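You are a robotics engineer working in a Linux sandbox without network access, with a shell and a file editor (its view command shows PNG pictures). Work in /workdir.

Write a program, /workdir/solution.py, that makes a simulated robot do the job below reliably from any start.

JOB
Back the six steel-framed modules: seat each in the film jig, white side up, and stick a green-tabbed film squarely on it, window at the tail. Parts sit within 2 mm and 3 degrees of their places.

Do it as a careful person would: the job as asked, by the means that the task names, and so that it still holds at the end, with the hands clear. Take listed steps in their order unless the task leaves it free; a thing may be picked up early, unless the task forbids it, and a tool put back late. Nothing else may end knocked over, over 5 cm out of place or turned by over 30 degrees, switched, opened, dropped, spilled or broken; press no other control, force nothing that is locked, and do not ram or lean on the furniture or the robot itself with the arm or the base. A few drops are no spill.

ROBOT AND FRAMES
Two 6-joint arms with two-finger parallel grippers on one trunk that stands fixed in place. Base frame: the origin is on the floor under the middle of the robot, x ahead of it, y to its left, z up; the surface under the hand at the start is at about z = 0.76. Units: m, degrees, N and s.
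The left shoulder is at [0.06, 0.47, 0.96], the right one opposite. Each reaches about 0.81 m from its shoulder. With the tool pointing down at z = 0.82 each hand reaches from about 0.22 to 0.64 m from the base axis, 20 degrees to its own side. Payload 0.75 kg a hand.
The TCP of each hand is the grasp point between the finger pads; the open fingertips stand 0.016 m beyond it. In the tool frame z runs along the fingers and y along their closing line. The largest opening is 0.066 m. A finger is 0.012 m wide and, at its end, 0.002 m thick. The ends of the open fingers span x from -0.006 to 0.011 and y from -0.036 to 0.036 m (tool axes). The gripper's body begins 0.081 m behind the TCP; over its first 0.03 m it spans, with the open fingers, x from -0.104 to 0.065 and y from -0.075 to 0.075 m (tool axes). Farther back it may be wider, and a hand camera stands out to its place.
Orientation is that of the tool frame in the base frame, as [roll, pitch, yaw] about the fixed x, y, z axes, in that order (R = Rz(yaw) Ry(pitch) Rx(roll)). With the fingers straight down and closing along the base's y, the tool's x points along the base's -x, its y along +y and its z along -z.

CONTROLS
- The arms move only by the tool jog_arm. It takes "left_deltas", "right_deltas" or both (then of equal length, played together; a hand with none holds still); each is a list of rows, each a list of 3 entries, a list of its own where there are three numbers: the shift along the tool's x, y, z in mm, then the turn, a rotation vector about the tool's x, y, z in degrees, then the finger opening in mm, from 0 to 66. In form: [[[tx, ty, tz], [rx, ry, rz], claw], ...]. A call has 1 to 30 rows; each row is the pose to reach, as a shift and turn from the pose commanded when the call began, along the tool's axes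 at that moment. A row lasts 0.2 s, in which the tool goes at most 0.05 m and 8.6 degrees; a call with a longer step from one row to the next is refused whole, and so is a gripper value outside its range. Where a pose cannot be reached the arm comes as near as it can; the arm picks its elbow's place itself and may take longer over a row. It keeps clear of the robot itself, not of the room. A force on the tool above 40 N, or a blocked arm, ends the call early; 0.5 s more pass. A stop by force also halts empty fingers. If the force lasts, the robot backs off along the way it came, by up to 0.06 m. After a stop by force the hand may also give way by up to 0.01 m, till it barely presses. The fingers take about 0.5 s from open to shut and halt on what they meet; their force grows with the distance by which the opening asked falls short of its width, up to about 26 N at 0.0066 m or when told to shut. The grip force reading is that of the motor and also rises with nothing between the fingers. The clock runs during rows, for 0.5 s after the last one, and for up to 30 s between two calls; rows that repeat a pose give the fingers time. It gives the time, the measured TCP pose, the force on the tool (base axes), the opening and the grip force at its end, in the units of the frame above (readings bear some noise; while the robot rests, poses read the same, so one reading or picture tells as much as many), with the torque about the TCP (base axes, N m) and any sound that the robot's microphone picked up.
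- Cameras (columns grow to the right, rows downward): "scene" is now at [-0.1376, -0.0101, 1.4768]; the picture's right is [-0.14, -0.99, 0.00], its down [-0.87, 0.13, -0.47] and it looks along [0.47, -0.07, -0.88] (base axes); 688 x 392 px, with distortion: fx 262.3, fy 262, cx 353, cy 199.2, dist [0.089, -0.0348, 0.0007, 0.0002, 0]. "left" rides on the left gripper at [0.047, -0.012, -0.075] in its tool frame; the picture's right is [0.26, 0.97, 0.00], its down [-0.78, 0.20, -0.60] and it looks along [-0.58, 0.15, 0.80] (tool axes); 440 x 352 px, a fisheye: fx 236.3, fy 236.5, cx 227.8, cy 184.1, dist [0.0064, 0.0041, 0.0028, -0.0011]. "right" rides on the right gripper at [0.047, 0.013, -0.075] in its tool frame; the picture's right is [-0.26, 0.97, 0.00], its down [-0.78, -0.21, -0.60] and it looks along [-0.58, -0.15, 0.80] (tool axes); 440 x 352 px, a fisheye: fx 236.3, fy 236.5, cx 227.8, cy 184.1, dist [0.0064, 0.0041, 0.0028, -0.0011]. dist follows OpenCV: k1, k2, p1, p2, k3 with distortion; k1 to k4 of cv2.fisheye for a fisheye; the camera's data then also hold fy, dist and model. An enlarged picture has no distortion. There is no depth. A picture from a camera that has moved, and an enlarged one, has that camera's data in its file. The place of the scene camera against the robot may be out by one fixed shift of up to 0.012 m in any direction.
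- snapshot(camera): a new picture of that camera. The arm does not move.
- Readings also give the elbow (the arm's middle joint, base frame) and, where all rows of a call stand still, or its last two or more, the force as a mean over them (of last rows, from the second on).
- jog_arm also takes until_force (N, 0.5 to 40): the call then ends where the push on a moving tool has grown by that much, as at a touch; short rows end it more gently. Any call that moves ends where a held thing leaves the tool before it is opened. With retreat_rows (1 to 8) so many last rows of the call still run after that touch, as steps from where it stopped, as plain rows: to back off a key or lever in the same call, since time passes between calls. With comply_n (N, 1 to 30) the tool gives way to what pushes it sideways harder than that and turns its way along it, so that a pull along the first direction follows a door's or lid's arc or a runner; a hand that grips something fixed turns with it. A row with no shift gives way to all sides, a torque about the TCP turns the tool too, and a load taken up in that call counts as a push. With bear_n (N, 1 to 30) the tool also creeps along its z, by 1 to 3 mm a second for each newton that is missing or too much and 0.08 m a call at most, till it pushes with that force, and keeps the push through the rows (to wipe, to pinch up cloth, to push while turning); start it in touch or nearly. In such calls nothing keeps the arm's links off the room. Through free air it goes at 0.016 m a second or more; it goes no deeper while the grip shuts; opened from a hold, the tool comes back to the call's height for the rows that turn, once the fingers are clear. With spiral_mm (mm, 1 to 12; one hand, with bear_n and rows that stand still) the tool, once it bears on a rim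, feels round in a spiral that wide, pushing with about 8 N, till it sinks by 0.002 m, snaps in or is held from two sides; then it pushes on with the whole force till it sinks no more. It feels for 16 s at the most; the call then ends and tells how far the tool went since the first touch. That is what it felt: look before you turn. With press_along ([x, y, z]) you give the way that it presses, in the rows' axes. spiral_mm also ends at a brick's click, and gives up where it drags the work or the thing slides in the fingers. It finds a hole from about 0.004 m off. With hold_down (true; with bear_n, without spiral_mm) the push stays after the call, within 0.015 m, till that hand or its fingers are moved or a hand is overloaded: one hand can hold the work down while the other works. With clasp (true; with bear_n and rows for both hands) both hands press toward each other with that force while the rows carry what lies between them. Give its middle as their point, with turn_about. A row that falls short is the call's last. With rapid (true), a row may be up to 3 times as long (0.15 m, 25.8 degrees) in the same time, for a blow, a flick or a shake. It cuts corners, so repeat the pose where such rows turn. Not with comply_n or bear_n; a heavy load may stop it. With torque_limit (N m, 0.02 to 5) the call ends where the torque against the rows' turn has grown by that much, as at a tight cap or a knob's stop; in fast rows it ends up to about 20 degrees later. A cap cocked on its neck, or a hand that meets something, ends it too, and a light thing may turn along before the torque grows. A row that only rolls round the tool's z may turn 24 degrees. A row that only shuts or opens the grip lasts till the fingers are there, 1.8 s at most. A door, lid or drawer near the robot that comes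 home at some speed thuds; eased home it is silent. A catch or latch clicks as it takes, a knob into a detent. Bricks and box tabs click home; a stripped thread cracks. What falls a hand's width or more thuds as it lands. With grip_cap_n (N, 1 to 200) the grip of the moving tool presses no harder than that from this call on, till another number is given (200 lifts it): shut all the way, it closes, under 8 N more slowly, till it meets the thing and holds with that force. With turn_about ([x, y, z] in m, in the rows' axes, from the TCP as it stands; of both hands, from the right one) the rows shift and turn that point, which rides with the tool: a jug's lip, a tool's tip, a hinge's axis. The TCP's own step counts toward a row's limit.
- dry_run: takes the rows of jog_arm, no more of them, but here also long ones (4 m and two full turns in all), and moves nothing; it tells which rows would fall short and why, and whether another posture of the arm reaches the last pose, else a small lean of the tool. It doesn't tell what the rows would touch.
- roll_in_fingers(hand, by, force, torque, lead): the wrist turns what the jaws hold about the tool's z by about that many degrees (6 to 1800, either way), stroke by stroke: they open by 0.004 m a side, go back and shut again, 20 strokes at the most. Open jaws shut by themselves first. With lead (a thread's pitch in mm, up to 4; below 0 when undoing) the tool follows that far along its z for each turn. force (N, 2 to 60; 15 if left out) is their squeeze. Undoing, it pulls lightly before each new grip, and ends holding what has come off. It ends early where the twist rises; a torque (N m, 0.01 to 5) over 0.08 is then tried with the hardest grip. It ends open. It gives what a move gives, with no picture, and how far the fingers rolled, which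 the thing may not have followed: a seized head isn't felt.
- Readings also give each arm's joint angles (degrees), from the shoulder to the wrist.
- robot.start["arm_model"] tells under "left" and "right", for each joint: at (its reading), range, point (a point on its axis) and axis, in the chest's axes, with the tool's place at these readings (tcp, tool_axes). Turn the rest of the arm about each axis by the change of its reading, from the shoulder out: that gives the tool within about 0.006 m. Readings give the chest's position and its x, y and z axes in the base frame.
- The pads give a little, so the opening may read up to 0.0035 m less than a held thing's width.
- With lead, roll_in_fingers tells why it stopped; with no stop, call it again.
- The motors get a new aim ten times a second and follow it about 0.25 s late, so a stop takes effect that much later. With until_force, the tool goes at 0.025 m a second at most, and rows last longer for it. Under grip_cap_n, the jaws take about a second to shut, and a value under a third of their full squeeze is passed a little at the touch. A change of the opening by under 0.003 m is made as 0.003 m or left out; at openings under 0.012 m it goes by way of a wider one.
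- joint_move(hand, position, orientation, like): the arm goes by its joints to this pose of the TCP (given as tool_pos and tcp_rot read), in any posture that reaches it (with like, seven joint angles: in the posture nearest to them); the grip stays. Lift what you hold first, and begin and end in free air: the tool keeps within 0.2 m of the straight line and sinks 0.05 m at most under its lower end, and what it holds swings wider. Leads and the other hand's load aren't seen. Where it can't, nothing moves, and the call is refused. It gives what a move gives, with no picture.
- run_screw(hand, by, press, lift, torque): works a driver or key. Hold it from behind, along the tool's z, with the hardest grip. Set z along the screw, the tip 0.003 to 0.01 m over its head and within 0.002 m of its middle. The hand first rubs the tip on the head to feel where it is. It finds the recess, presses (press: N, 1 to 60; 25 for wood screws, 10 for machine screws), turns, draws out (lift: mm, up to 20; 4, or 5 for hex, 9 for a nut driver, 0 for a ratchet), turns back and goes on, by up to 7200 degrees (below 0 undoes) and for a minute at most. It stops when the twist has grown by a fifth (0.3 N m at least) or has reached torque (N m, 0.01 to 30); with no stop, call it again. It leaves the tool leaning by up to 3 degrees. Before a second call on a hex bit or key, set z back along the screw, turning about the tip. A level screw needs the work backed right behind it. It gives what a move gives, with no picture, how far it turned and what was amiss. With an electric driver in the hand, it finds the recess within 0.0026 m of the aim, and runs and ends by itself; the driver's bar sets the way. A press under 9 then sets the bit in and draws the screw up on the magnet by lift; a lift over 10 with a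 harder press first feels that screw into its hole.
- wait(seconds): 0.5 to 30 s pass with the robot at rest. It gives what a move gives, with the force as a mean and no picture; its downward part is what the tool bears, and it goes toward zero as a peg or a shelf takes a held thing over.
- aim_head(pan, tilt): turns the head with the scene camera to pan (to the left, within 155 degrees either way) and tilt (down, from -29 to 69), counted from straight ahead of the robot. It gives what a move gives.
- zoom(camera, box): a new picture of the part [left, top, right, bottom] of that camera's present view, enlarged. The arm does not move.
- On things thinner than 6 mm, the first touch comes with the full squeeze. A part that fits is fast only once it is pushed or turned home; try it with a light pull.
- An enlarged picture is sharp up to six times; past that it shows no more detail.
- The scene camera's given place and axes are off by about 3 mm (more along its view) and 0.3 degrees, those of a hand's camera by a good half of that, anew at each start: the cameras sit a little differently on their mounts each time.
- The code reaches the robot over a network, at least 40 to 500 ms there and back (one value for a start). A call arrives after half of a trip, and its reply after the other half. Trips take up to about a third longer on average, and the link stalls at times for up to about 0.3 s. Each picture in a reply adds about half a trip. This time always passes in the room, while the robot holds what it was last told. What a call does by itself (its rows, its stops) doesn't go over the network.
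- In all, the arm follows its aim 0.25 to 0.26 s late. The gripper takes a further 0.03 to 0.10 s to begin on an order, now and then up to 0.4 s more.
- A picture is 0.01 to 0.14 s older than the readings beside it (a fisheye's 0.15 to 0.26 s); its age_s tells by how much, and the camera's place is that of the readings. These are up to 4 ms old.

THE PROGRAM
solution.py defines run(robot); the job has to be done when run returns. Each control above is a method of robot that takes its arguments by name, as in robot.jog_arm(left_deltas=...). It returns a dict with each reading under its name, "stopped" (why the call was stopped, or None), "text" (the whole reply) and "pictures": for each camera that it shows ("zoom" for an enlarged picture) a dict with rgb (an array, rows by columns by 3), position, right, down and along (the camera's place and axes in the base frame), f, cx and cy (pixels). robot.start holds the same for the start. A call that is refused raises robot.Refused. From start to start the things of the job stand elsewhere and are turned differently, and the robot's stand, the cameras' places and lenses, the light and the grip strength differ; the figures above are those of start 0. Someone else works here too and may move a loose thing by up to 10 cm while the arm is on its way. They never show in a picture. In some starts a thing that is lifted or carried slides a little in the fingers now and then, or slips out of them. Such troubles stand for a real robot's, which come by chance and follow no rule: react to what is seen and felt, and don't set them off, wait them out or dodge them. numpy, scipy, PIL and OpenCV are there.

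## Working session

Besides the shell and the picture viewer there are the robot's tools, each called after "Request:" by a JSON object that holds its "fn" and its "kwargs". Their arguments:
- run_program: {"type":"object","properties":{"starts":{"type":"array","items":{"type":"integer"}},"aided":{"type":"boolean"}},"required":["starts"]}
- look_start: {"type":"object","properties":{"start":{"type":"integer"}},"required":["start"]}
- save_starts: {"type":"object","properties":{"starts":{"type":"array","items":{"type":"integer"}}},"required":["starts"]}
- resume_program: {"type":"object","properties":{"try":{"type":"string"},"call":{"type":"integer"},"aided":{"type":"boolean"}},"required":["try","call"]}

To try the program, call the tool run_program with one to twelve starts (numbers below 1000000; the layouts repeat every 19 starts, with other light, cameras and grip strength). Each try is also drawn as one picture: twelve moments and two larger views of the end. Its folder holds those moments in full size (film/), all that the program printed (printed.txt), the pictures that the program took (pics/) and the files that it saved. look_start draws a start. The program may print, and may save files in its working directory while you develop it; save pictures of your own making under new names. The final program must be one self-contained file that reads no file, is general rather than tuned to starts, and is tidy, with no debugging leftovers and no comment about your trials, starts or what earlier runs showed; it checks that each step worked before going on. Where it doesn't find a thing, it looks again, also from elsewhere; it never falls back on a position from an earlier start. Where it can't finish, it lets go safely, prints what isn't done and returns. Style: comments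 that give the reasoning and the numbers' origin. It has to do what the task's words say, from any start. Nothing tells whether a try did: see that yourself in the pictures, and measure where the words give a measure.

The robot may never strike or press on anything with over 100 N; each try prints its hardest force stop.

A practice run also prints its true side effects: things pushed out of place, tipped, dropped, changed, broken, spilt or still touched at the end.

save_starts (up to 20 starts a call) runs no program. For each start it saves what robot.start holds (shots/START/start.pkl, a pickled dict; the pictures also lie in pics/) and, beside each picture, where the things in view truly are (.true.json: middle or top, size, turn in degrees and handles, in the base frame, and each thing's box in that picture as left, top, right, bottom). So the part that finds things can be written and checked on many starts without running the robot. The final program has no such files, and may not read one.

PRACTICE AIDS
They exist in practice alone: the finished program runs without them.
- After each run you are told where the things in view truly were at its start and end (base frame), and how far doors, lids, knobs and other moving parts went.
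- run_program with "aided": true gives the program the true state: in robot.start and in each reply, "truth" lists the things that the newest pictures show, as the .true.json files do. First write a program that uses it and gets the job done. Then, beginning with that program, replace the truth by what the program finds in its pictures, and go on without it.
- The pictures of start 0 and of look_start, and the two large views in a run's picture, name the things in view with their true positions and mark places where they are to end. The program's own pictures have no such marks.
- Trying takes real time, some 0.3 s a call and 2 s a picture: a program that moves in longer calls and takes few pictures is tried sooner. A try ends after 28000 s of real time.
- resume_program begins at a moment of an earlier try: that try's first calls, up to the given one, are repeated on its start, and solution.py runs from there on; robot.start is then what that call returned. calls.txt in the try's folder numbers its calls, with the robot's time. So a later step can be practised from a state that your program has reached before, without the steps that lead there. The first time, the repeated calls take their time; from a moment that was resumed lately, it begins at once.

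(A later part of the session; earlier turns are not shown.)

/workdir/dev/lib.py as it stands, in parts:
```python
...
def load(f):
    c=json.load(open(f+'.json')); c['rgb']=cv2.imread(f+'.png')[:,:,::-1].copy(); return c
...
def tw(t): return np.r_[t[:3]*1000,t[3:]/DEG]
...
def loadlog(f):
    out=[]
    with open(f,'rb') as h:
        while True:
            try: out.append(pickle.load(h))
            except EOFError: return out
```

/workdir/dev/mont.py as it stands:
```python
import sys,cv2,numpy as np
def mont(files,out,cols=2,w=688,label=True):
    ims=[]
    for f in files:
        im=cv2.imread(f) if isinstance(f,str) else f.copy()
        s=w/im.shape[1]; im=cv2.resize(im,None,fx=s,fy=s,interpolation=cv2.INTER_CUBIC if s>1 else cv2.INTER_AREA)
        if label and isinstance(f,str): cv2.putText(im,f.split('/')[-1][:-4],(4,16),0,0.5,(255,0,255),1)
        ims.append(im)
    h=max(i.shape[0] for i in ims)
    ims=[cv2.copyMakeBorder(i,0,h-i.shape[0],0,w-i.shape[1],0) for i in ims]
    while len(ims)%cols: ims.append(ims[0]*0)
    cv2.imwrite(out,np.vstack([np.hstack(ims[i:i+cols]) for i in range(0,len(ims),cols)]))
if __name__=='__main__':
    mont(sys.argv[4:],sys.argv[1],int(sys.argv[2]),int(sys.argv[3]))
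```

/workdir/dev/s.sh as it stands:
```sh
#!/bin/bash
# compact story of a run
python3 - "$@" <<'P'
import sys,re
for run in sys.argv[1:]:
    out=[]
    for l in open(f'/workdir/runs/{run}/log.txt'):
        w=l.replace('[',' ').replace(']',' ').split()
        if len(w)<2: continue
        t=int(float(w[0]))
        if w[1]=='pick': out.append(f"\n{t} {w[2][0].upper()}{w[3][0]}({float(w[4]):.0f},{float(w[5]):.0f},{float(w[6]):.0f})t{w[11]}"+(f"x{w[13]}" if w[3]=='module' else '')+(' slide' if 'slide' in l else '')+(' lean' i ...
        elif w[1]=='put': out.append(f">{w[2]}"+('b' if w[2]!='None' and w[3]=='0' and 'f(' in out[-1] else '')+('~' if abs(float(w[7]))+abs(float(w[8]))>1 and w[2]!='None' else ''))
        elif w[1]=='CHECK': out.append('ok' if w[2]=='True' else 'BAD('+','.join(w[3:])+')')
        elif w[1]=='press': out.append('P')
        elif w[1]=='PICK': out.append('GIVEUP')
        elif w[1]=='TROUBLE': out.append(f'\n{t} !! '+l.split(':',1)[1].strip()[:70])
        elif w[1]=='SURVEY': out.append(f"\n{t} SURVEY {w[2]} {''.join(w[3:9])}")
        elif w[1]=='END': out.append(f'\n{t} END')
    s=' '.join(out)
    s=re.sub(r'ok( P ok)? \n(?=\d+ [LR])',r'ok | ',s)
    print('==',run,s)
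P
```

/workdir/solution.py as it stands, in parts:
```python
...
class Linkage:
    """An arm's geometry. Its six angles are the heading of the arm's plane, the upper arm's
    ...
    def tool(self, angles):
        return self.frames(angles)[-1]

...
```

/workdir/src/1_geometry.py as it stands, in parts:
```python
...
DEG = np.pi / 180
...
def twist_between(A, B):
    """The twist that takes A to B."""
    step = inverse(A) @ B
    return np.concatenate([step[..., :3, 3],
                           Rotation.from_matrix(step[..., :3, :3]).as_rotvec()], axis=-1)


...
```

```bash
cd /workdir && sed -n 1,185p src/2_shapes.py; sed -n 252,321p src/2_shapes.py; dev/s.sh 034_start48 034_start57 034_start58 034_start60 034_start61
```

```text
# ---------------------------------------------------------------- the things' shapes
# Sizes are in mm, measured in close pictures from several sides. Every part has its origin
# in the middle of its top, x toward the module's tail (the film's window) and z up.

def box(x, y, z):
    return np.array(list(itertools.product(x, y, z)), float) * MM


def rectangle(x, y, z=0):
    return [(x[0], y[0], z), (x[1], y[0], z), (x[1], y[1], z), (x[0], y[1], z)]


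class Shape:
    """Coloured outlines for the exact fit, and coloured spots for the first search."""

    def __init__(self):
        self.lines, self.spots = [], []

    def line(self, a, b, inward, colour, faces=None, weight=1.0):
        """An edge with its colour on the inward side. With the normals of the two faces
        that meet in it, it counts only where it is part of the silhouette."""
        faces = [(0, 0, 1), (0, 0, -1)] if faces is None else faces
        self.lines.append((np.array(a) * MM, np.array(b) * MM, inward, faces, colour, weight))

    def outline(self, corners, colour, skip=(), weight=1.0):
        """A level polygon that has its colour on the left of the way round."""
        corners = np.array(corners, float)
        for i, (a, b) in enumerate(zip(corners, np.roll(corners, -1, axis=0))):
            if i not in skip:
                self.line(a, b, np.cross((0, 0, 1), b - a), colour, weight=weight)

    def prism(self, base, top, colour, open_top=False):
        """A convex solid between two polygons with matching corners."""
        base, top = np.array(base, float), np.array(top, float)
        middle, count = np.vstack([base, top]).mean(axis=0), len(base)

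        def normal(a, b, c):
            n = np.cross(b - a, c - a)
            return n * np.sign(n @ (a - middle))

        sides = [normal(base[i], base[(i + 1) % count], top[i]) for i in range(count)]
        for i in range(count):
            edges = [(base[i], top[i], sides[i - 1])]
            for end in (base,) if open_top else (base, top):
                edges.append((end[i], end[(i + 1) % count], normal(*end[:3])))
            for a, b, other in edges:
                self.line(a, b, middle - a, colour, [sides[i], other])

    def patch(self, points, colour, weight):
        """Points that show this colour (weight > 0) or do not (weight < 0)."""
        self.spots.append((np.array(points, float) * MM, colour, weight))

    def finish(self, pitch_mm):
        """Samples the edges, leaving out the rounded half millimetre at each corner."""
        samples = []
        for a, b, inward, faces, colour, weight in self.lines:
            length = np.linalg.norm(b - a)
            count = max(1, int(round(length / (pitch_mm * MM))))
            for at in 0.5 * MM + (np.arange(count) + 0.5) / count * (length - MM):
                along = (b - a) / length
                samples.append((a + at * along, along, inward / np.linalg.norm(inward),
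                                faces, colour, weight))
        (self.points, self.along, self.inward, self.faces, self.colour,
         self.weight) = map(np.array, zip(*samples))
        self.pitch = pitch_mm * MM
        return self


def grid(x, y, z=0, step=4):
    """Points that fill a level rectangle."""
    axes = [np.linspace(*span, max(1, int(round((span[1] - span[0]) / step)) + 1))
            for span in (x, y)]
    return [(a, b, z) for a in axes[0] for b in axes[1]]


def ring(x, y, z=0, step=4):
    """Points along the rim of a level rectangle with these half sizes."""
    return np.array([p for p in grid((-x, x), (-y, y), z, step)
                     if abs(p[0]) == x or abs(p[1]) == y])


MODULE_HALF = np.array([37.0, 27.5])
MODULE_THICK = 3.0 * MM


def module_shape():
    shape = Shape()
    x, y = (-MODULE_HALF[0], MODULE_HALF[0]), (-MODULE_HALF[1], MODULE_HALF[1])
    # The steel rim, 1 mm wide, looks anything from white to dark, so it counts less.
    shape.outline(rectangle(x, y), "light", weight=0.4)
    shape.outline(rectangle((-35.9, 36.6), (23.1, 26.2)), "yellow")
    shape.outline(rectangle((-36.4, -22.6), (-39.8, -28), -2.7), "blue", skip=(2,))
    shape.outline([(38.5, -21.5, -1.7), (48.5, -21.5, -1.7), (48.5, -11, -1.7),
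                   (41.3, -11, -1.7), (41.3, 9.5, -1.7), (38.5, 9.5, -1.7)],
                  "orange", skip=(1, 5), weight=0.6)
    shape.patch(grid((-33, 33), (-24, 20), step=8), "light", 1.0)
    shape.patch(grid((-33, 33), (24.6, 24.6)), "yellow", 1.0)
    shape.patch(grid((-34, -25), (-38, -30), -2.7, 3), "blue", 1.0)
    shape.patch(grid((40, 47), (-19.5, -13), -1.7, 3), "orange", 0.5)
    shape.patch(grid((-33, 33), (31, 31), step=8) + grid((-17, 33), (-31, -31), step=8)
                + grid((-42, -42), (-24, 24), step=8), "light", -0.5)
    return shape.finish(1.0)


TAB_X, TAB_HALF_WIDTH, TAB_HEIGHT = -34.8, 10.0, 18.5


def film_shape():
    shape = Shape()
    rim = [(-36.5, -27), (35.2, -27), (35.2, -22.8), (31.4, -22.8), (31.4, -24), (7.4, -24),
           (7.4, 3), (36.5, 3), (36.5, 27), (4.1, 27), (4.1, 23.6), (-12.8, 23.6),
           (-12.8, 27), (-36.5, 27)]
    shape.outline([(x, y, 0) for x, y in rim], "black", skip=(3,))
    shape.outline(rectangle((-20.5, -9.4), (-8.6, 2.6))[::-1], "black")
    y, top = TAB_HALF_WIDTH, TAB_HEIGHT
    shape.outline(rectangle((TAB_X, -24.9), (-y, y)), "green", skip=(3,))
    for a, b, inward in [((-y, 1), (-y, top - 3), (0, 1, 0)), ((y, 1), (y, top - 3), (0, -1, 0)),
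                         ((3 - y, top), (y - 3, top), (0, 0, -1))]:
        shape.line((TAB_X, *a), (TAB_X, *b), np.array(inward), "green", weight=0.3)
    shape.patch(grid((-34, 34), (13, 21), step=6) + grid((-34, 5), (-24, -13), step=6)
                + grid((-6, 5), (-8, 8), step=6), "black", 1.5)
    shape.patch(grid((11, 35), (-20, 0), step=6) + grid((-17, -13), (-5, -1)), "black", -0.6)
    shape.patch(grid((-34, 34), (30, 30), step=6) + grid((-34, 34), (-30, -30), step=6)
                + grid((40, 40), (5, 25), step=6) + grid((-40, -40), (-25, 25), step=6),
                "black", -0.7)
    shape.patch(grid((-32, -27), (-8, 8)) + [(TAB_X, b, c) for b in (-7, 0, 7) for c in (5, 10, 15)],
                "green", 0.8)
    return shape.finish(1.0)


# The jig's origin lies level with the tops of its six pedestals, 22 mm over the bench.
BENCH_Z = 0.76
JIG_Z = BENCH_Z + 22 * MM
NESTS = [(x * MM, y * MM) for x in (-53, 53) for y in (-88, 0, 88)]
PLATE, POST_TOP = ((-99.3, 113.3), (-137.3, 137.3)), 7.2
# Guide posts of a nest: the axis across them, their side, and their span along the other axis.
POSTS = [(1, 1, (-34, -22)), (1, 1, (22, 34)), (1, -1, (-21, -13)), (1, -1, (22, 34)),
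         (0, -1, (-14, 14)), (0, 1, (14, 26))]
NEST_HALF = (37.35, 27.75)


def jig_shape():
    shape, floor, tops, gaps = Shape(), -11.75, [], []
    for x, y in np.array(NESTS) / MM:
        shift = np.array([x, y, 0])
        shape.prism(*(rectangle((-29.85, 29.85), (-17.85, 17.85), z) + shift
                      for z in (floor, -0.2)), "orange")
        for axis, side, span in POSTS:
            # 6 mm thick, with a lead-in of 2.5 mm over the top 3.7 mm.
            section = [(0, floor), (6.05, floor), (6.05, POST_TOP), (2.5, POST_TOP), (0, 3.5)]
            ends = np.array([[(side * (NEST_HALF[axis] + out), at, z) for out, z in section]
                             for at in span])
            ends = (ends[..., [1, 0, 2]] if axis else ends) + shift
            shape.prism(*ends, "orange")
            tops += [ends[:, 2:].mean(axis=(0, 1)), ends.mean(axis=(0, 1))]
        shape.patch(grid((-26, 26), (-14, 14), step=13) + shift, "orange", 1 / 6)
        gaps += list(grid((0, 10), (-50, 50), floor, 10) + shift)
    shape.outline(rectangle(*PLATE, -12), "light", weight=0.5)
    shape.patch(tops, "orange", 1.0)
    shape.patch([p for p in gaps if abs((p[1] + 44) % 88 - 44) > 28], "orange", -1.0)
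    return shape.finish(1.5)


JIG = jig_shape()


def jig_solids():
    solids = [box(*PLATE, (-22, -12))]
    for x, y in NESTS:
        solids.append(box((-30, 30), (-18, 18), (-12, 0)) + (x, y, 0))
        for axis, side, span in POSTS:
            across = side * (NEST_HALF[axis] + np.array([0, 6]))
            solids.append(box(*((span, across) if axis else (across, span)), (-12, POST_TOP))
                          + (x, y, 0))
    return solids


# The film plate has its origin on the pale liner, 14 mm over the bench. A clamp bar, 3 mm high,
# runs along each of its two ends.
LINER_Z = BENCH_Z + 14 * MM
LINER_HALF, BAR_WIDTH = np.array([100.5, 99.5]), 10.0


def liner_shape():
    shape, (x, y) = Shape(), LINER_HALF

BODY = body_points()
DOWN = pose(turn=(0, np.pi, 0))
# A tilt about the closing line takes the wrist toward the yaw's direction and so adds up to
# 0.16 m of reach. Above zero it brings the camera over the work, below zero down beside it.
TILTS = np.array([-30, -20, -10, 0, 10, 20, 27, 34, 40, 45, 50])


def hold(x, y, lowest_mm, yaw_deg, tilt_deg):
    """A pose of the tool, by where its fingertips are and how high their lower corner is."""
    z = lowest_mm + 5 * np.sin(abs(tilt_deg) * DEG)
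    return (level(np.array([x, y, z]) * MM, yaw_deg * DEG) @ DOWN
            @ pose(turn=(0, tilt_deg * DEG, 0)) @ pose(-TIP))


def tilt_cost(tilt_deg):
    """From upright to 27 degrees the camera sees best and the hand is well clear of the bench."""
    return max(-tilt_deg / 10, (tilt_deg - 27) / 10, abs(tilt_deg - 15) / 100)


# Poses that put the fingertips on a point; of equals, the one with the camera toward the robot.
POINTING, POINTING_COSTS = map(np.array, zip(*[
    (hold(0, 0, 0, yaw, tilt), tilt_cost(tilt) + abs(yaw) / 360)
    for yaw in range(-180, 180, 15) for tilt in TILTS]))


class Kind:
    """What sets modules and films apart. The grasps are poses of the tool in the part's axes,
    each with a cost; a grasp may be taken higher by the slack where something is in the way."""

    def __init__(self, name, shape, colour, tab_mm, usual_z, solids, claws, slack_mm, grasps):
        self.name, self.shape, self.colour, self.usual_z = name, shape, colour, usual_z
        self.tab, self.solids, self.slack = np.array(tab_mm) * MM, solids, slack_mm * MM
        self.opening, self.width, self.squeeze = claws
        self.grasps, self.grasp_costs = map(np.array, zip(*grasps))
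        self.fingers = finger_points((self.opening, self.width))
        self.points = np.vstack([grid(*np.transpose([solid[0], solid[-1]])[:2] / MM,
                                      solid[0, 2] / MM, 7) for solid in solids]) * MM

    def covers(self, T, points, margin):
        """Which points lie over or under such a part at T."""
        local = apply(inverse(T), points)[..., :2]
        return np.any([((local > solid[0, :2] - margin) & (local < solid[-1, :2] + margin)).all(-1)
                       for solid in self.solids], axis=0)


def module_grasps():
    """By the long edges, the tips 3.5 mm under the module's bottom. The best place is where the
    tilted finger passes midway between the posts; others add reach, short of the blue tab."""
    grasps = []
    for yaw, tilt, aside in itertools.product((0, 180), TILTS, (6, 0, -6, -12, -22)):
        x = 4.5 - 0.2 * tilt * np.cos(yaw * DEG) + aside
        if x > -17:
            grasps.append((hold(x, 0, -6.5, yaw, tilt), tilt_cost(tilt) + abs(aside) / 6))
    return grasps


# Asking for 10 mm less than a module's width gives nearly the full squeeze.
MODULE = Kind("module", module_shape(), "blue", (-29.5, -34, -2.7), BENCH_Z + 20 * MM,
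              [box((-37, 37), (-27.5, 27.5), (-3, 0)), box((-37, -22), (-40, -27), (-3, -2)),
               box((37, 57), (-22, 10), (-3, -1))], (FULL_OPENING, 55, 45), 5, module_grasps())
# A film is pinched by its upright tab, high enough to clear the posts, and never by its glue.
FILM = Kind("film", film_shape(), "green", (-33.5, 0, 7), LINER_Z,
            [box((-36.5, 36.5), (-27, 27), (0, 0.2)), box((-36, -34), (-10, 10), (0, TAB_HEIGHT))],
            (16, 0, 0), 6,
            [(hold(TAB_X, -side * 3 * np.sin(tilt * DEG), 6, side * 90, tilt), tilt_cost(tilt))
             for side in (-1, 1) for tilt in TILTS])
KINDS = (MODULE, FILM)


== 034_start48 
3 SURVEY 12 (0,0,0,0,0,0) 
3 SURVEY 12 (0,0,0,0,0,0) 
52 Lm(531,200,778)t10x7 >5 ok | 92 Lm(403,194,781)t34x11 >4 ok | 128 Lm(527,284,779)t10x7 >1 ok | 192 Rm(412,-6,784)t20x8 >0 ok | 246 Lm(524,367,780)t20x8 >1 ok | 297 Rm(413,-6,786)t20x8 >3 ok | 349 Lm(401,279,780)t10x7 >1 ok | 400 Lm(400,364,777)t10x2 >2 ok | 461 Rf(512,-177,774)t10 >0 ok | 523 Rf(429,-278,775)t45 >5 ok | 598 Rf(481,-392,773)t10 >3 
639 !! the film does not get square over its module 
661 SURVEY 12 (2,1,1,1,1,2) 
661 Rf(460,-261,775)t27 >4 ok | 741 Rf(545,-261,776)t27 slide >3 ok | 800 Rf(372,-363,774)t27 slide >2 ok | 897 Rf(381,-188,775)t10 slide >1 ok P ok 
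997 SURVEY 12 (2,2,2,2,2,2) 
997 END
== 034_start57 
3 SURVEY 12 (0,0,0,0,0,0) 
3 SURVEY 12 (0,0,0,0,0,0) 
56 Lm(345,160,782)t10x7 >2 ok | 118 Rm(363,35,785)t20x8 >4 ok | 191 Lm(474,166,778)t10x7 >5 ok | 258 Lm(469,249,780)t20x8 >1 ok | 324 Lm(342,244,782)t10x2 >2 ok | 383 Rm(363,35,785)t20x8 >3 ok | 461 Lm(341,329,779)t10x2 >2 ok | 509 Rf(467,-262,774)t27 >5 
566 !! the film does not get square over its module 
591 SURVEY 12 (0,1,1,1,1,1) 
591 Rf(439,-269,774)t40 >5 ok | 694 Rf(379,-325,774)t20 >4 ok | 770 Rf(462,-461,773)t10 >3 
842 !! the film does not get square over its module 
865 SURVEY 12 (0,1,1,1,2,2) 
865 Rf(466,-267,774)t10 >3 ok | 934 Rf(366,-218,774)t10 slide >1 ok | 1022 Rm(364,35,785)t20x8 >0 ok | 1094 Lm(467,333,780)t10x7 >2 ok | 1158 Rf(323,-412,774)t20 slide >2 
1233 !! the film does not get square over its module 
1259 SURVEY 12 (1,2,1,2,2,2) 
1259 Rf(378,-269,774)t-0 >2 ok | 1370 Rf(524,-356,774)t20 slide >0 
1448 !! the film does not get square over its module 
1471 SURVEY 12 (1,2,2,2,2,2) 
1471 Rf(378,-267,774)t10 >0 ok P ok 
1546 SURVEY 12 (2,2,2,2,2,2) 
1546 END
== 034_start58 
3 SURVEY 12 (0,0,0,0,0,0) 
3 SURVEY 12 (0,0,0,0,0,0) 
49 Lm(337,116,780)t10x7 >2 ok | 108 Rm(359,-12,784)t20x8 >4 ok | 168 Lm(464,116,779)t10x7 >2 ok | 223 Rm(359,-11,784)t10x7 >1 ok | 285 Lm(337,200,780)t10x7 >2 ok | 356 Rm(359,-11,784)t10x7 >0 ok | 416 Lm(464,200,780)t10x7 >2 ok | 482 Rm(359,-11,784)t10x7 >3 ok | 558 Lm(466,285,777)t27x10 >5 BAD(-0.6,0.3,-1.8,-0.4,2.6,0.) 
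607 !! the module in nest 6 does not seem to be seated 
621 SURVEY 12 (1,1,0,1,1,1) 
621 Lm(339,285,778)t-0x5 >2 ok | 680 Rf(465,-308,774)t10 >3 
722 !! the film does not get square over its module 
742 SURVEY 12 (1,1,1,1,1,1) 
742 Rf(463,-309,775)t10 >4 ok | 804 Rf(465,-371,775)t10 >3 
850 !! the film does not get square over its module 
870 SURVEY 12 (1,1,1,1,2,1) 
870 Rf(466,-315,774)t27 >3 ok | 939 Rf(377,-371,774)t20 >1 ok | 1004 Rf(465,-434,775)t20 >5 ok | 1059 Rf(365,-286,775)t27 slide >0 ok | 1129 Rf(318,-487,775)t20 slide >2 ok P ok 
1209 SURVEY 12 (2,2,2,2,2,2) 
1209 END
== 034_start60 
3 SURVEY 12 (0,0,0,0,0,0) 
3 SURVEY 12 (0,0,0,0,0,0) 
54 Lm(408,266,781)t10x7 >5 ok | 110 Lm(407,350,780)t20x8 >4 ok | 177 Lm(282,263,781)t-0x5 >0 ok | 222 Lm(281,348,779)t20x1 >1 ok | 261 Lm(280,433,777)t20x1 >2 
287 !! stopped in row 20 (left hand): the held thing left the tool; the comma 
296 SURVEY 12 (1,1,0,0,1,1) 
296 Lm(304,152,791)t-0x5 
321 !! stopped in row 4 (left hand): the held thing left the tool; the comman 
330 SURVEY 12 (1,1,0,0,1,1) 
330 Lm(304,151,791)t-0x5 >2 ok | 375 Lm(405,434,780)t27x10 >3 ok | 467 Rf(404,-149,775)t10 >3 ok | 535 Rf(405,-213,774)t10 >1 ok | 645 Rf(390,-315,776)t20 >4 ok | 728 Rf(269,-335,774)t27 slide >2 ok | 808 Lf(266,-114,774)t27 slide 
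845 !! a film is held fast 
858 SURVEY 12 (1,2,2,2,2,1) 
858 Rf(320,-117,774)t40 >5 ok | 958 Rf(279,-248,776)t27 slide >0 ok P ok 
1036 SURVEY 12 (2,2,2,2,2,2) 
1036 END
== 034_start61 
3 SURVEY 12 (0,0,0,0,0,0) 
3 SURVEY 12 (0,0,0,0,0,0) 
54 Lm(516,277,778)t20x8 >5 ok | 104 Lm(383,197,782)t40x12 >4 ok | 144 Lm(511,192,780)t-0x5 >1 ok | 272 Rm(404,-5,785)t20x8 >3 ok | 341 Lm(387,281,782)t10x2 >2 ok | 388 Lm(518,360,780)t20x8 >1 ok | 446 Rf(385,-168,777)t27 slide >2 ok | 532 Rm(405,-5,784)t20x8 >0 ok | 592 Lm(394,367,778)t-0x5 >1 ok | 638 Rf(510,-214,774)t45 >5 ok | 734 Rf(422,-277,774)t10 >1 ok | 822 Rf(510,-277,774)t27 >4 ok | 906 Rf(488,-380,774)t20 >3 ok | 963 Rf(365,-396,776)t10 slide >0 ok P ok 
1058 SURVEY 12 (2,2,2,2,2,2) 
1058 END
```

```bash
cd /workdir && grep -h ALIGN runs/034_*/log.txt | awk '{print $3}' | sort | uniq -c; awk '$1>=530 && $1<=567' runs/034_start57/log.txt | cut -c1-170; echo; awk '$1>=700 && $1<=723' runs/034_start58/log.txt | cut -c1-170
```

```text
      8 False
     84 True
 535.5       travel right [ 434.2   23.5  839.9 -179.2  -26.3   89.7] [-0.2 -0.6 -1.1] q [ 46.3  29.2  46.9  24.8  57.1 127.4]
 535.5     held 0.94 938 m0.62 w 0.0 25.7 slip [ 0.  -0.   0.1 -0.1  0.4  0. ] 
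 535.5     jig True 0.83 547 tip moved [-0.9 -0.2 -0.1] [-0.  -0.1 -0. ] o073
 538.3       line   [ 1.2 -0.4  0.4] turn 0.8 F [-1.1 -1.3  3.1]
 541.4       line   [-0.5 -1.4 -0.9] turn 1.0 F [-5.9 -4.6 -2.1]
 543.0       line   [-0.3 -1.3 -0.6] turn 1.0 F [-5.  -3.8 -0.3]
 544.6       line   [-0.4 -1.2 -0.1] turn 1.0 F [-3.9 -4.6 -0.1]
 546.2       line   [ 0.8 -0.2  0.3] turn 0.6 F [ 0.2 -0.6 -1.1]
 547.8       line   [ 0.8 -0.1  0.4] turn 0.6 F [ 3.4  3.2 -0.8]
 547.8     held 0.88 705 m0.56 w 0.0 25.0 slip [-0.   0.  -0.   0.  -0.5 -0.1] 
 547.8     jig True 0.97 937 tip moved [-0.1 -0.1 -0.3] [-0.2  0.  -0.1] o074
 550.0       line   [0.2 1.9 0.5] turn 0.5 F [ 6.3  6.6 -0.6]
 551.7       line   [ 2.  -0.7  0.4] turn 0.2 F [ 5.   5.7 -2.7]
 553.4       line   [-0.4 -0.7  0.2] turn 0.3 F [-1.3 -1.  -0.9]
 555.0       line   [ 0.3 -0.2  0.2] turn 0.3 F [ 1.6  1.7 -0.1]
 555.0     held 0.84 668 m0.56 w 0.0 25.4 slip [ 0.  -0.   0.  -0.   0.2 -0. ] 
 555.0     jig True 0.96 916 tip moved [-0.   0.1  0. ] [-0. -0.  0.] o075
 557.1       line   [ 0.3 -0.1  0.5] turn 0.2 F [ 4.9  4.4 -0.6]
 557.1     held 0.82 655 m0.57 w 0.0 25.1 slip [-0.   0.   0.1  0.1  0.  -0. ] 
 557.1     jig True 0.94 905 tip moved [0.  0.1 0. ] [-0.  0.  0.] o076
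 559.3       line   [0.3 0.  0.6] turn 0.3 F [ 3.6  4.3 -0.4]
 562.2       line   [1.9 0.2 0.5] turn 0.4 F [ 8.4  8.4 -1.4]
 563.8       line   [ 0.7  0.  -0.1] turn 0.3 F [ 7.7  7.5 -2. ]
 563.8     held 0.84 666 m0.56 w 0.0 25.6 slip [ 0.  -0.  -0.  -0.  -0.1  0. ] 
 563.8     jig True 0.94 897 tip moved [-0.   0.1 -0.1] [-0.  0. -0.] o077
 566.0       line   [ 0.5 -0.  -2.6] turn 0.6 F [ 9.2 10.3 -1.4]
 566.0     held 0.93 744 m0.57 w 0.0 25.4 slip [ 0.  -0.  -0.   0.1  0.2  0.1] 
 566.0     jig True 0.95 966 tip moved [-0.  -0.   0.1] [-0.  0. -0.] o078
 566.0    ALIGN False [ 0.3 -1.9 -2.6 -0.1 -0.3  0. ] h 5.9
 566.0 TROUBLE <run_path>.Trouble: the film does not get square over its module

 700.1       travel right [ 431.7 -181.1  842.5  179.2   -9.8  -90.1] [ 0.2 -0.5 -0.7] q [ 40.8  43.6  69.8  -7.7  71.1 -42.5]
 700.1     held 0.98 822 m0.40 w 0.0 33.2 slip [-0. -0.  0. -0. -0.  0.] 
 700.1     jig True 0.95 841 tip moved [ 0.5  0.  -0.5] [-0.2  0.1 -0.1] o104
 702.3       line   [-0.  -0.5 -0.2] turn 1.0 F [-4.1 -3.5  2.2]
 704.7       line   [ 0.7  0.5 -0.7] turn 0.7 F [ 5.6  5.4 -0.1]
 706.0       line   [ 0.6 -0.1 -0.4] turn 0.7 F [ 0.4  0.6 -0.7]
 706.0     held 0.97 684 m0.39 w 0.0 32.9 slip [-0. -0.  0.  0.  0. -0.] 
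 706.0     jig True 0.94 734 tip moved [ 0.2 -0.1 -0. ] [-0.  0. -0.] o105
 707.6       line   [ 2.   0.1 -0.3] turn 0.4 F [ 4.2  3.9 -1.3]
 708.9       line   [-1.3 -0.1 -0.1] turn 1.2 F [-3.6 -3.3 -1.2]
 710.2       line   [-0.4 -0.5  0.2] turn 1.1 F [-3.2 -2.1  1. ]
 711.5       line   [ 0.  -0.4  0.2] turn 0.9 F [-0.3  0.4 -0.3]
 712.8       line   [-0.5  0.5  0.1] turn 0.9 F [ 3.4  2.6 -0.7]
 714.1       line   [ 0.3 -0.3  0.3] turn 0.9 F [-3.1 -3.2 -1. ]
 714.1     held 0.97 684 m0.39 w 0.0 32.2 slip [ 0.1  0.  -0.1 -0.  -0.  -0. ] 
 714.1     jig True 0.91 698 tip moved [-0.1  0.1  0. ] [-0.  0. -0.] o106
 715.6       line   [1.2 0.2 0.3] turn 0.7 F [3.1 2.5 0.3]
 716.9       line   [0.1 0.5 0.5] turn 1.0 F [-1.  -1.  -1.5]
 716.9     held 0.86 608 m0.37 w 0.0 32.6 slip [-0.1  0.  -0.  -0.  -0.   0. ] 
 716.9     jig True 0.91 722 tip moved [0.1 0.  0. ] [0. 0. 0.] o107
 718.5       line   [2.  1.1 0.1] turn 0.3 F [ 6.7  4.9 -0.6]
 719.8       line   [ 0.2 -0.5  0.5] turn 0.9 F [-0.4 -0.2 -1.2]
 719.8     held 0.96 674 m0.37 w 0.0 32.1 slip [ 0. -0.  0.  0.  0.  0.] 
 719.8     jig True 0.95 723 tip moved [-0.1 -0.1 -0.1] [-0.  0. -0.] o108
 721.4       line   [ 1.  -0.4  0.4] turn 0.7 F [ 1.3  1.8 -0.2]
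 722.7       line   [ 0.1 -0.   0.8] turn 0.9 F [-1.1 -0.9 -0.5]
 722.7     held 0.94 662 m0.39 w 0.0 32.1 slip [-0.   0.   0.  -0.  -0.1 -0. ] 
 722.7     jig True 0.93 728 tip moved [ 0.1  0.  -0.1] [-0. -0. -0.] o109
 722.7    ALIGN False [-1.4 -0.9  0.2 -0.9  0.4 -0.2] h 8.7
 722.7 TROUBLE <run_path>.Trouble: the film does not get square over its module
```

```bash
cd /workdir && cat > dev/t16.py <<'P'
import sys; sys.path.insert(0,'/workdir/dev')
from lib import *
run,t0,t1=sys.argv[1],float(sys.argv[2]),float(sys.argv[3])
J=loadlog(f'/workdir/runs/{run}/jogs.pkl'); prev=None
for side,q0,c0,cmds,q1,part,lags,touch,F,t in J:
    if t0<=t<=t1:
        print('%.1f'%t,'crept',(q0-prev)/DEG if prev is not None else '','dcmd',(cmds[-1]-c0)/DEG,'moved',(q1-q0)/DEG,'lag',(cmds[-1]-q1)/DEG,len(cmds))
    prev=q1; L=lags
    if t>t1: break
print(L/DEG)
P
python3 dev/t16.py 034_start58 702 730; python3 dev/t16.py 034_start57 537 570
```

```text
702.3 crept [ 0.08  0.19  0.38 -0.08 -0.08  0.15] dcmd [-0.21 -2.74  0.87  0.04 -3.02  0.15] moved [-0.05 -3.01 -0.01  0.01 -2.33  0.11] lag [ 0.05  0.34 -0.41 -0.07 -0.23  0.34] 6
703.4 crept [0. 0. 0. 0. 0. 0.] dcmd [ 0.    0.71 -0.01  0.    0.    0.  ] moved [-0.01  0.04  0.09 -0.07 -0.38  0.22] lag [ 0.06  1.01 -0.51  0.    0.14  0.12] 2
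704.7 crept [0. 0. 0. 0. 0. 0.] dcmd [ 0.17  0.04  0.09 -0.06  0.22 -0.12] moved [ 0.05 -0.07 -0.07  0.01  0.    0.05] lag [ 0.18  1.13 -0.35 -0.07  0.35 -0.04] 3
706.0 crept [0. 0. 0. 0. 0. 0.] dcmd [-0.18 -0.07 -0.07  0.01  0.08  0.05] moved [ 0.06  0.06  0.07 -0.22  0.07  0.14] lag [-0.05  1.   -0.49  0.16  0.36 -0.13] 3
707.6 crept [ 0.06  0.13  0.31 -0.01 -0.02  0.13] dcmd [ 0.12  0.19  0.38 -0.22 -0.85  0.27] moved [-0.1  -0.1  -0.29 -0.08 -0.31 -0.04] lag [ 0.11  1.16 -0.13  0.02 -0.16  0.05] 3
708.9 crept [0. 0. 0. 0. 0. 0.] dcmd [ 0.22 -0.1  -0.29 -0.08  0.81 -0.04] moved [ 0.34 -0.05 -0.03 -0.17  0.78  0.11] lag [-0.02  1.1  -0.39  0.11 -0.12 -0.1 ] 3
710.2 crept [0. 0. 0. 0. 0. 0.] dcmd [-0.24 -0.05 -0.03 -0.17 -0.35  0.11] moved [-0.05  0.04  0.02 -0.17 -0.11  0.01] lag [-0.21  1.01 -0.43  0.11 -0.37 -0.  ] 3
711.5 crept [0. 0. 0. 0. 0. 0.] dcmd [ 0.2   0.04  0.02 -0.17  0.01  0.51] moved [-0.02  0.03  0.04 -0.02 -0.16  0.48] lag [ 0.01  1.03 -0.46 -0.04 -0.2   0.03] 3
712.8 crept [0. 0. 0. 0. 0. 0.] dcmd [ 0.17  0.03  0.04 -0.02  0.2  -0.03] moved [ 0.12 -0.04 -0.05  0.    0.02  0.02] lag [ 0.06  1.09 -0.37 -0.06 -0.02 -0.02] 3
714.1 crept [0. 0. 0. 0. 0. 0.] dcmd [-0.3  -0.04 -0.05  0.    0.02  0.02] moved [-0.16 -0.04 -0.11  0.06  0.12 -0.19] lag [-0.08  1.09 -0.31 -0.12 -0.12  0.19] 3
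715.6 crept [ 0.05  0.16  0.37 -0.04 -0.12  0.17] dcmd [ 0.13  0.12  0.26  0.02 -0.55 -0.02] moved [-0.06 -0.1  -0.3  -0.05 -0.24 -0.04] lag [ 0.06  1.16 -0.12 -0.01 -0.31  0.04] 3
716.9 crept [0. 0. 0. 0. 0. 0.] dcmd [ 0.17 -0.1  -0.3  -0.05  0.81 -0.04] moved [ 0.16  0.02  0.03 -0.1   0.18  0.29] lag [ 0.06  1.03 -0.45  0.04  0.32 -0.29] 3
718.5 crept [ 0.08  0.1   0.27 -0.05  0.01  0.11] dcmd [-0.51  0.12  0.3   0.65 -0.86 -0.67] moved [-0.4  -0.11 -0.3   0.55 -0.52 -0.81] lag [-0.13  1.16 -0.12  0.19 -0.03 -0.27] 3
719.8 crept [0. 0. 0. 0. 0. 0.] dcmd [ 0.33 -0.11 -0.3  -0.25  0.84  0.27] moved [ 0.02  0.01 -0.   -0.03  0.65  0.03] lag [ 0.19  1.05 -0.41 -0.02  0.16 -0.03] 3
721.4 crept [ 0.04  0.11  0.27  0.01 -0.01  0.12] dcmd [-0.15  0.11  0.26 -0.02 -0.77  0.15] moved [-0.06 -0.12 -0.28 -0.09 -0.18 -0.02] lag [ 0.05  1.17 -0.14  0.03 -0.42  0.01] 3
722.7 crept [0. 0. 0. 0. 0. 0.] dcmd [ 0.21 -0.12 -0.28 -0.09  0.78 -0.02] moved [ 0.16  0.01 -0.03 -0.11  0.22  0.19] lag [ 0.1   1.04 -0.39  0.06  0.15 -0.2 ] 3
724.9 crept [ 0.08  0.14  0.35 -0.04 -0.05  0.13] dcmd [ 0.16  4.44  0.31 -0.16  2.37 -0.05] moved [ 0.08  3.05 -0.31 -0.04  2.57 -0.38] lag [ 0.1   2.29 -0.11 -0.02 -0.01 -0.01] 6
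727.8 crept [0. 0. 0. 0. 0. 0.] dcmd [-12.98   8.52  21.21  -2.04 -13.84 -10.41] moved [-12.6    9.16  21.2   -2.17 -13.76  -9.77] lag [-0.28  1.65 -0.09  0.11 -0.09 -0.64] 11
[[-0.16  0.31 -0.77 -0.19 -0.2  -0.2 ]
 [ 0.13  1.96 -0.07  0.11  0.18  0.16]]
538.3 crept [-0.09  0.11  0.23  0.08  0.14 -0.09] dcmd [ 0.12 -2.56  0.64  0.06 -2.75 -1.09] moved [ 0.15 -2.65 -0.19 -0.11 -2.52 -0.51] lag [ 0.23  0.48 -0.19  0.06 -0.4  -0.1 ] 6
539.7 crept [0. 0. 0. 0. 0. 0.] dcmd [ 0.    0.8  -0.19  0.    0.    0.  ] moved [ 0.01 -0.04  0.13 -0.05 -0.6  -0.03] lag [ 0.22  1.32 -0.51  0.11  0.2  -0.06] 2
541.4 crept [0. 0. 0. 0. 0. 0.] dcmd [-0.46 -0.04  0.13  0.67  0.53 -0.35] moved [-0.1   0.04  0.15  0.54  0.78 -0.25] lag [-0.14  1.24 -0.53  0.24 -0.05 -0.16] 3
543.0 crept [0. 0. 0. 0. 0. 0.] dcmd [ 0.38  0.04  0.15 -0.29 -0.64  0.17] moved [-0.03  0.02  0.01  0.1  -0.04 -0.09] lag [ 0.27  1.26 -0.39 -0.15 -0.65  0.1 ] 3
544.6 crept [0. 0. 0. 0. 0. 0.] dcmd [-0.02  0.02  0.01  0.1  -0.01 -0.09] moved [ 0.01  0.04 -0.02 -0.02  0.05  0.05] lag [ 0.23  1.24 -0.36 -0.03 -0.7  -0.04] 3
546.2 crept [0. 0. 0. 0. 0. 0.] dcmd [ 0.    0.04 -0.02 -0.02  0.02  0.05] moved [ 0.02 -0.05 -0.11 -0.05 -0.31  0.05] lag [ 0.22  1.33 -0.27 -0.   -0.38 -0.04] 3
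547.8 crept [0. 0. 0. 0. 0. 0.] dcmd [ 0.   -0.05 -0.11 -0.05  0.27  0.05] moved [ 0.01 -0.01 -0.04 -0.01  0.02  0.02] lag [ 0.22  1.29 -0.34 -0.04 -0.13 -0.01] 3
550.0 crept [-0.1   0.14  0.31  0.07  0.06 -0.12] dcmd [-0.3   0.13  0.28  0.88 -0.33 -0.67] moved [ 0.09 -0.12 -0.19  0.71 -0.48 -0.61] lag [-0.08  1.4  -0.19  0.06 -0.04  0.05] 3
551.7 crept [0. 0. 0. 0. 0. 0.] dcmd [-0.22 -0.12 -0.19 -0.11  0.66  0.33] moved [-0.31  0.02  0.   -0.01  0.33  0.11] lag [ 0.    1.26 -0.38 -0.04  0.29  0.27] 3
553.4 crept [0. 0. 0. 0. 0. 0.] dcmd [ 0.34  0.02  0.   -0.01  0.02 -0.25] moved [ 0.17  0.05  0.04 -0.15  0.36  0.09] lag [ 0.17  1.23 -0.42  0.1  -0.06 -0.07] 3
555.0 crept [0. 0. 0. 0. 0. 0.] dcmd [-0.16  0.05  0.04 -0.15 -0.5   0.09] moved [ 0.   -0.01  0.05  0.05 -0.33 -0.24] lag [ 0.02  1.29 -0.43 -0.1  -0.23  0.27] 3
557.1 crept [-0.1   0.12  0.2  -0.01  0.23 -0.08] dcmd [ 0.2   0.11  0.25  0.04 -0.26  0.11] moved [ 0.1  -0.1  -0.21  0.   -0.21  0.1 ] lag [ 0.22  1.38 -0.17 -0.05 -0.51  0.36] 3
559.3 crept [-0.11  0.14  0.26  0.01  0.17 -0.12] dcmd [-0.    0.03  0.05  0.01 -0.04 -0.02] moved [ 0.1  -0.17 -0.32  0.01 -0.1   0.02] lag [ 0.23  1.45 -0.06 -0.06 -0.62  0.44] 3
560.6 crept [0. 0. 0. 0. 0. 0.] dcmd [ 0.   -0.17 -0.32  0.    0.    0.  ] moved [ 0.04  0.09  0.09 -0.2  -0.63  0.49] lag [ 0.18  1.19 -0.47  0.14  0.01 -0.05] 2
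562.2 crept [0. 0. 0. 0. 0. 0.] dcmd [-0.16  0.09  0.09 -0.19  0.68  0.09] moved [-0.05 -0.03  0.07  0.02  0.07 -0.08] lag [ 0.07  1.31 -0.45 -0.07  0.61  0.12] 3
563.8 crept [0. 0. 0. 0. 0. 0.] dcmd [ 0.2  -0.03  0.07  0.02 -0.08 -0.08] moved [ 0.08  0.06  0.21 -0.02 -0.03 -0.14] lag [ 0.19  1.22 -0.59 -0.03  0.56  0.18] 3
566.0 crept [-0.08  0.15  0.24 -0.03  0.21 -0.03] dcmd [ 0.05  0.21  0.45 -0.05 -1.   -0.17] moved [ 0.15 -0.16  0.23 -0.03 -0.86 -0.12] lag [ 0.17  1.44 -0.61 -0.02  0.22  0.16] 3
568.8 crept [-0.1   0.16  0.3  -0.02  0.14 -0.02] dcmd [-0.6   3.8   0.53 -0.05  2.36  0.77] moved [-0.23  3.   -0.05 -0.25  2.18  1.04] lag [-0.1   2.07 -0.33  0.2   0.26 -0.08] 6
[[-0.14  0.34 -0.81 -0.2  -0.3  -0.12]
 [ 0.19  1.8   0.05  0.09  0.2   0.18]]
```

```bash
cd /workdir && cat > dev/t17.py <<'P'
import sys; sys.path.insert(0,'/workdir/dev')
from lib import *
st=pickle.load(open('/workdir/shots/59/start.pkl','rb'))
LK={s:Linkage(st,s) for s in ('left','right')}
for run in sys.argv[1:]:
    J=loadlog(f'/workdir/runs/{run}/jogs.pkl'); prev={}; D={'left':[],'right':[]}; B={'left':[],'right':[]}
    for side,q0,c0,cmds,q1,part,lags,touch,F,t in J:
        if side in prev and 1e-6<np.abs(q0-prev[side]).max()<1*DEG:
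            a,b=LK[side].tool(prev[side]),LK[side].tool(q0)
            D[side].append(tw(twist_between(a,b))); B[side].append((b[:3,3]-a[:3,3])*1000)
        prev[side]=q1
    for s in D:
        if D[s]: print(run,s,len(D[s]),'tool med',np.median(D[s],0),'sd',np.std(D[s],0),'base',np.median(B[s],0),np.std(B[s],0))
P
python3 dev/t17.py $(cd runs; ls -d 034* 030* | head -12); python3 - <<'P'
import pickle
st=pickle.load(open('/workdir/shots/59/start.pkl','rb'))
print({k:v for k,v in st.items() if k not in ('pictures','arm_model','text')})
for k,p in st['pictures'].items(): print(k,{a:b for a,b in p.items() if a!='rgb'})
P
```

```text
030_start45 left 83 tool med [-0.37  0.42  0.16  0.03 -0.    0.07] sd [0.54 0.32 0.67 0.07 0.14 0.07] base [-0.59  0.26 -0.34] [0.42 0.34 0.63]
030_start45 right 32 tool med [ 0.02  1.35 -0.27  0.05  0.14 -0.07] sd [0.46 0.64 0.62 0.04 0.09 0.1 ] base [ 1.35 -0.37  0.21] [0.85 0.4  0.58]
030_start48 left 52 tool med [-0.38  0.11 -0.1   0.05 -0.07 -0.  ] sd [0.53 0.45 0.57 0.08 0.17 0.05] base [-0.33  0.4  -0.04] [0.51 0.2  0.53]
030_start48 right 106 tool med [-0.73  0.38  0.01  0.07 -0.06  0.01] sd [0.44 0.45 0.68 0.07 0.19 0.05] base [-0.01 -0.8  -0.29] [0.57 0.52 0.6 ]
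030_start49 left 67 tool med [-0.37 -0.32 -0.13  0.02  0.06  0.06] sd [0.53 0.31 0.57 0.04 0.11 0.09] base [ 0.1   0.3  -0.04] [0.51 0.6  0.52]
030_start49 right 37 tool med [-0.51  0.72  0.02 -0.03  0.06 -0.04] sd [0.48 0.39 0.67 0.09 0.16 0.09] base [ 0.7  -0.59 -0.29] [0.56 0.34 0.55]
030_start50 left 68 tool med [ 0.1  -0.34  0.2   0.22  0.06 -0.02] sd [0.38 0.41 0.64 0.14 0.15 0.09] base [ 0.44  0.32 -0.09] [0.39 0.2  0.63]
030_start50 right 65 tool med [ 0.33 -1.08  0.12  0.12  0.14 -0.04] sd [0.49 0.57 0.68 0.09 0.14 0.09] base [-0.84  0.65  0.04] [0.53 0.66 0.65]
030_start52 left 55 tool med [-0.26  0.07  0.02  0.04 -0.01 -0.  ] sd [0.39 0.38 0.65 0.07 0.17 0.09] base [ 0.15  0.01 -0.16] [0.46 0.4  0.63]
030_start52 right 55 tool med [0.83 0.7  0.09 0.   0.18 0.01] sd [0.71 0.91 0.63 0.08 0.15 0.05] base [0.7  0.05 0.18] [0.95 0.86 0.68]
030_start53 left 58 tool med [0.3  0.1  0.33 0.04 0.21 0.06] sd [0.56 0.44 0.63 0.08 0.15 0.07] base [ 0.4  -0.42 -0.27] [0.53 0.35 0.64]
030_start53 right 64 tool med [ 1.41 -0.1   0.3   0.02  0.18  0.01] sd [0.65 0.75 0.5  0.08 0.11 0.08] base [0.11 1.45 0.16] [0.74 0.71 0.59]
030_start54 left 41 tool med [-0.83 -0.23 -0.2  -0.01  0.03  0.03] sd [0.52 0.24 0.71 0.04 0.12 0.05] base [-0.86  0.16  0.03] [0.58 0.24 0.65]
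030_start54 right 79 tool med [-0.33  0.89 -0.13 -0.03  0.   -0.03] sd [0.49 0.58 0.48 0.04 0.1  0.05] base [ 0.17 -0.94  0.03] [0.53 0.55 0.44]
030_start55 left 54 tool med [-0.29  0.27  0.04 -0.    0.07  0.04] sd [0.58 0.66 0.48 0.04 0.1  0.04] base [-0.4  -0.22 -0.22] [0.53 0.7  0.42]
030_start55 right 60 tool med [ 0.9   0.76 -0.05 -0.01  0.02  0.03] sd [0.74 0.88 0.62 0.05 0.11 0.05] base [ 1.31 -0.13  0.46] [0.94 0.9  0.7 ]
030_start56 left 55 tool med [-0.26 -0.08 -0.31  0.01  0.05 -0.  ] sd [0.7  0.17 0.81 0.06 0.12 0.1 ] base [-0.02  0.02  0.08] [0.77 0.25 0.73]
030_start56 right 48 tool med [-0.37  0.58 -0.17  0.06  0.02  0.04] sd [0.67 0.45 0.73 0.04 0.17 0.05] base [ 0.56 -0.62  0.11] [0.57 0.36 0.66]
030_start57 left 54 tool med [-0.18 -0.3   0.05  0.02  0.03 -0.  ] sd [0.61 0.51 0.72 0.05 0.17 0.07] base [-0.12 -0.06 -0.14] [0.62 0.67 0.67]
030_start57 right 135 tool med [-0.16  0.1  -0.01  0.06 -0.09  0.01] sd [0.8  0.89 0.73 0.07 0.19 0.06] base [-0.44 -0.33 -0.14] [0.78 0.69 0.65]
034_start48 left 57 tool med [-0.69  0.02 -0.12  0.05 -0.12 -0.  ] sd [0.48 0.44 0.68 0.11 0.15 0.05] base [-0.5   0.39 -0.08] [0.47 0.28 0.62]
034_start48 right 79 tool med [-0.9   0.38  0.03  0.09 -0.07  0.02] sd [0.54 0.41 0.66 0.06 0.17 0.07] base [ 0.1  -0.88 -0.36] [0.57 0.46 0.58]
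034_start57 left 53 tool med [-0.33 -0.3   0.01  0.02  0.02 -0.01] sd [0.6  0.59 0.46 0.07 0.12 0.04] base [-0.2   0.1  -0.13] [0.58 0.71 0.41]
034_start57 right 138 tool med [-1.37 -0.11 -0.22  0.09 -0.15  0.02] sd [0.77 0.88 0.6  0.08 0.15 0.05] base [-0.42 -1.34 -0.14] [0.71 0.63 0.48]
{'stopped': None, 'time_s': 0.0, 'left_tool_pos': [0.3109, 0.168, 1.0769], 'left_tcp_rot': [179.4, -0.5, 179.9], 'left_force': [-0.2, 0.6, 1.2], 'left_wrist_torque': [0.0, 0.0, 0.05], 'left_gripper_width': 0.066, 'left_grip_force': 0.1, 'left_joint angles': [50.2, 7.2, 0.0, 77.7, 0.1, 95.9, 50.1], 'left_elbow': [0.1218, 0.396, 1.2501], 'right_tool_pos': [0.2711, -0.0992, 1.0692], 'right_tcp_rot': [-179.3, -0.4, -179.7], 'right_force': [1.0, -0.1, -0.2], 'right_wrist_torque': [0.0, 0.01, 0.01], 'right_gripper_width': 0.066, 'right_grip_force': 0.0, 'right_joint angles': [60.3, 14.2, 0.0, 69.6, 0.1, 97.1, 60.0], 'right_elbow': [0.125, -0.3561, 1.2358], 'chest position': [-0.0001, 0.0, 0.9602], 'chest axes': [[1.0, 0.0004, 0.0], [-0.0004, 1.0, 0.0], [0.0, 0.0, 1.0]], 'head pan, tilt': [6.4, 52.3]}
scene {'position': array([-0.1254,  0.0092,  1.4896]), 'right': array([ 0.1123, -0.9937,  0.    ]), 'down': array([-0.7863, -0.0889, -0.6115]), 'along': array([ 0.6076,  0.0687, -0.7913]), 'f': 276.3, 'cx': 353.0, 'cy': 199.2, 'fy': 276.0, 'dist': array([ 0.089 , -0.0348,  0.0007,  0.0002,  0.    ]), 'model': 'radial', 'age_s': 0.03}
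right {'position': array([ 0.2251, -0.0854,  1.145 ]), 'right': array([ 0.2494,  0.9684, -0.0124]), 'down': array([ 0.7814, -0.1936,  0.5932]), 'along': array([ 0.5721, -0.1576, -0.805 ]), 'f': 236.3, 'cx': 227.8, 'cy': 184.1, 'fy': 236.5, 'dist': array([ 0.0064,  0.0041,  0.0028, -0.0011]), 'model': 'fisheye', 'age_s': 0.229}
left {'position': array([0.2648, 0.1546, 1.152 ]), 'right': array([-0.2559,  0.9666,  0.0142]), 'down': array([0.7813, 0.1982, 0.592 ]), 'along': array([ 0.5694,  0.1626, -0.8059]), 'f': 236.3, 'cx': 227.8, 'cy': 184.1, 'fy': 236.5, 'dist': array([ 0.0064,  0.0041,  0.0028, -0.0011]), 'model': 'fisheye', 'age_s': 0.179}
```

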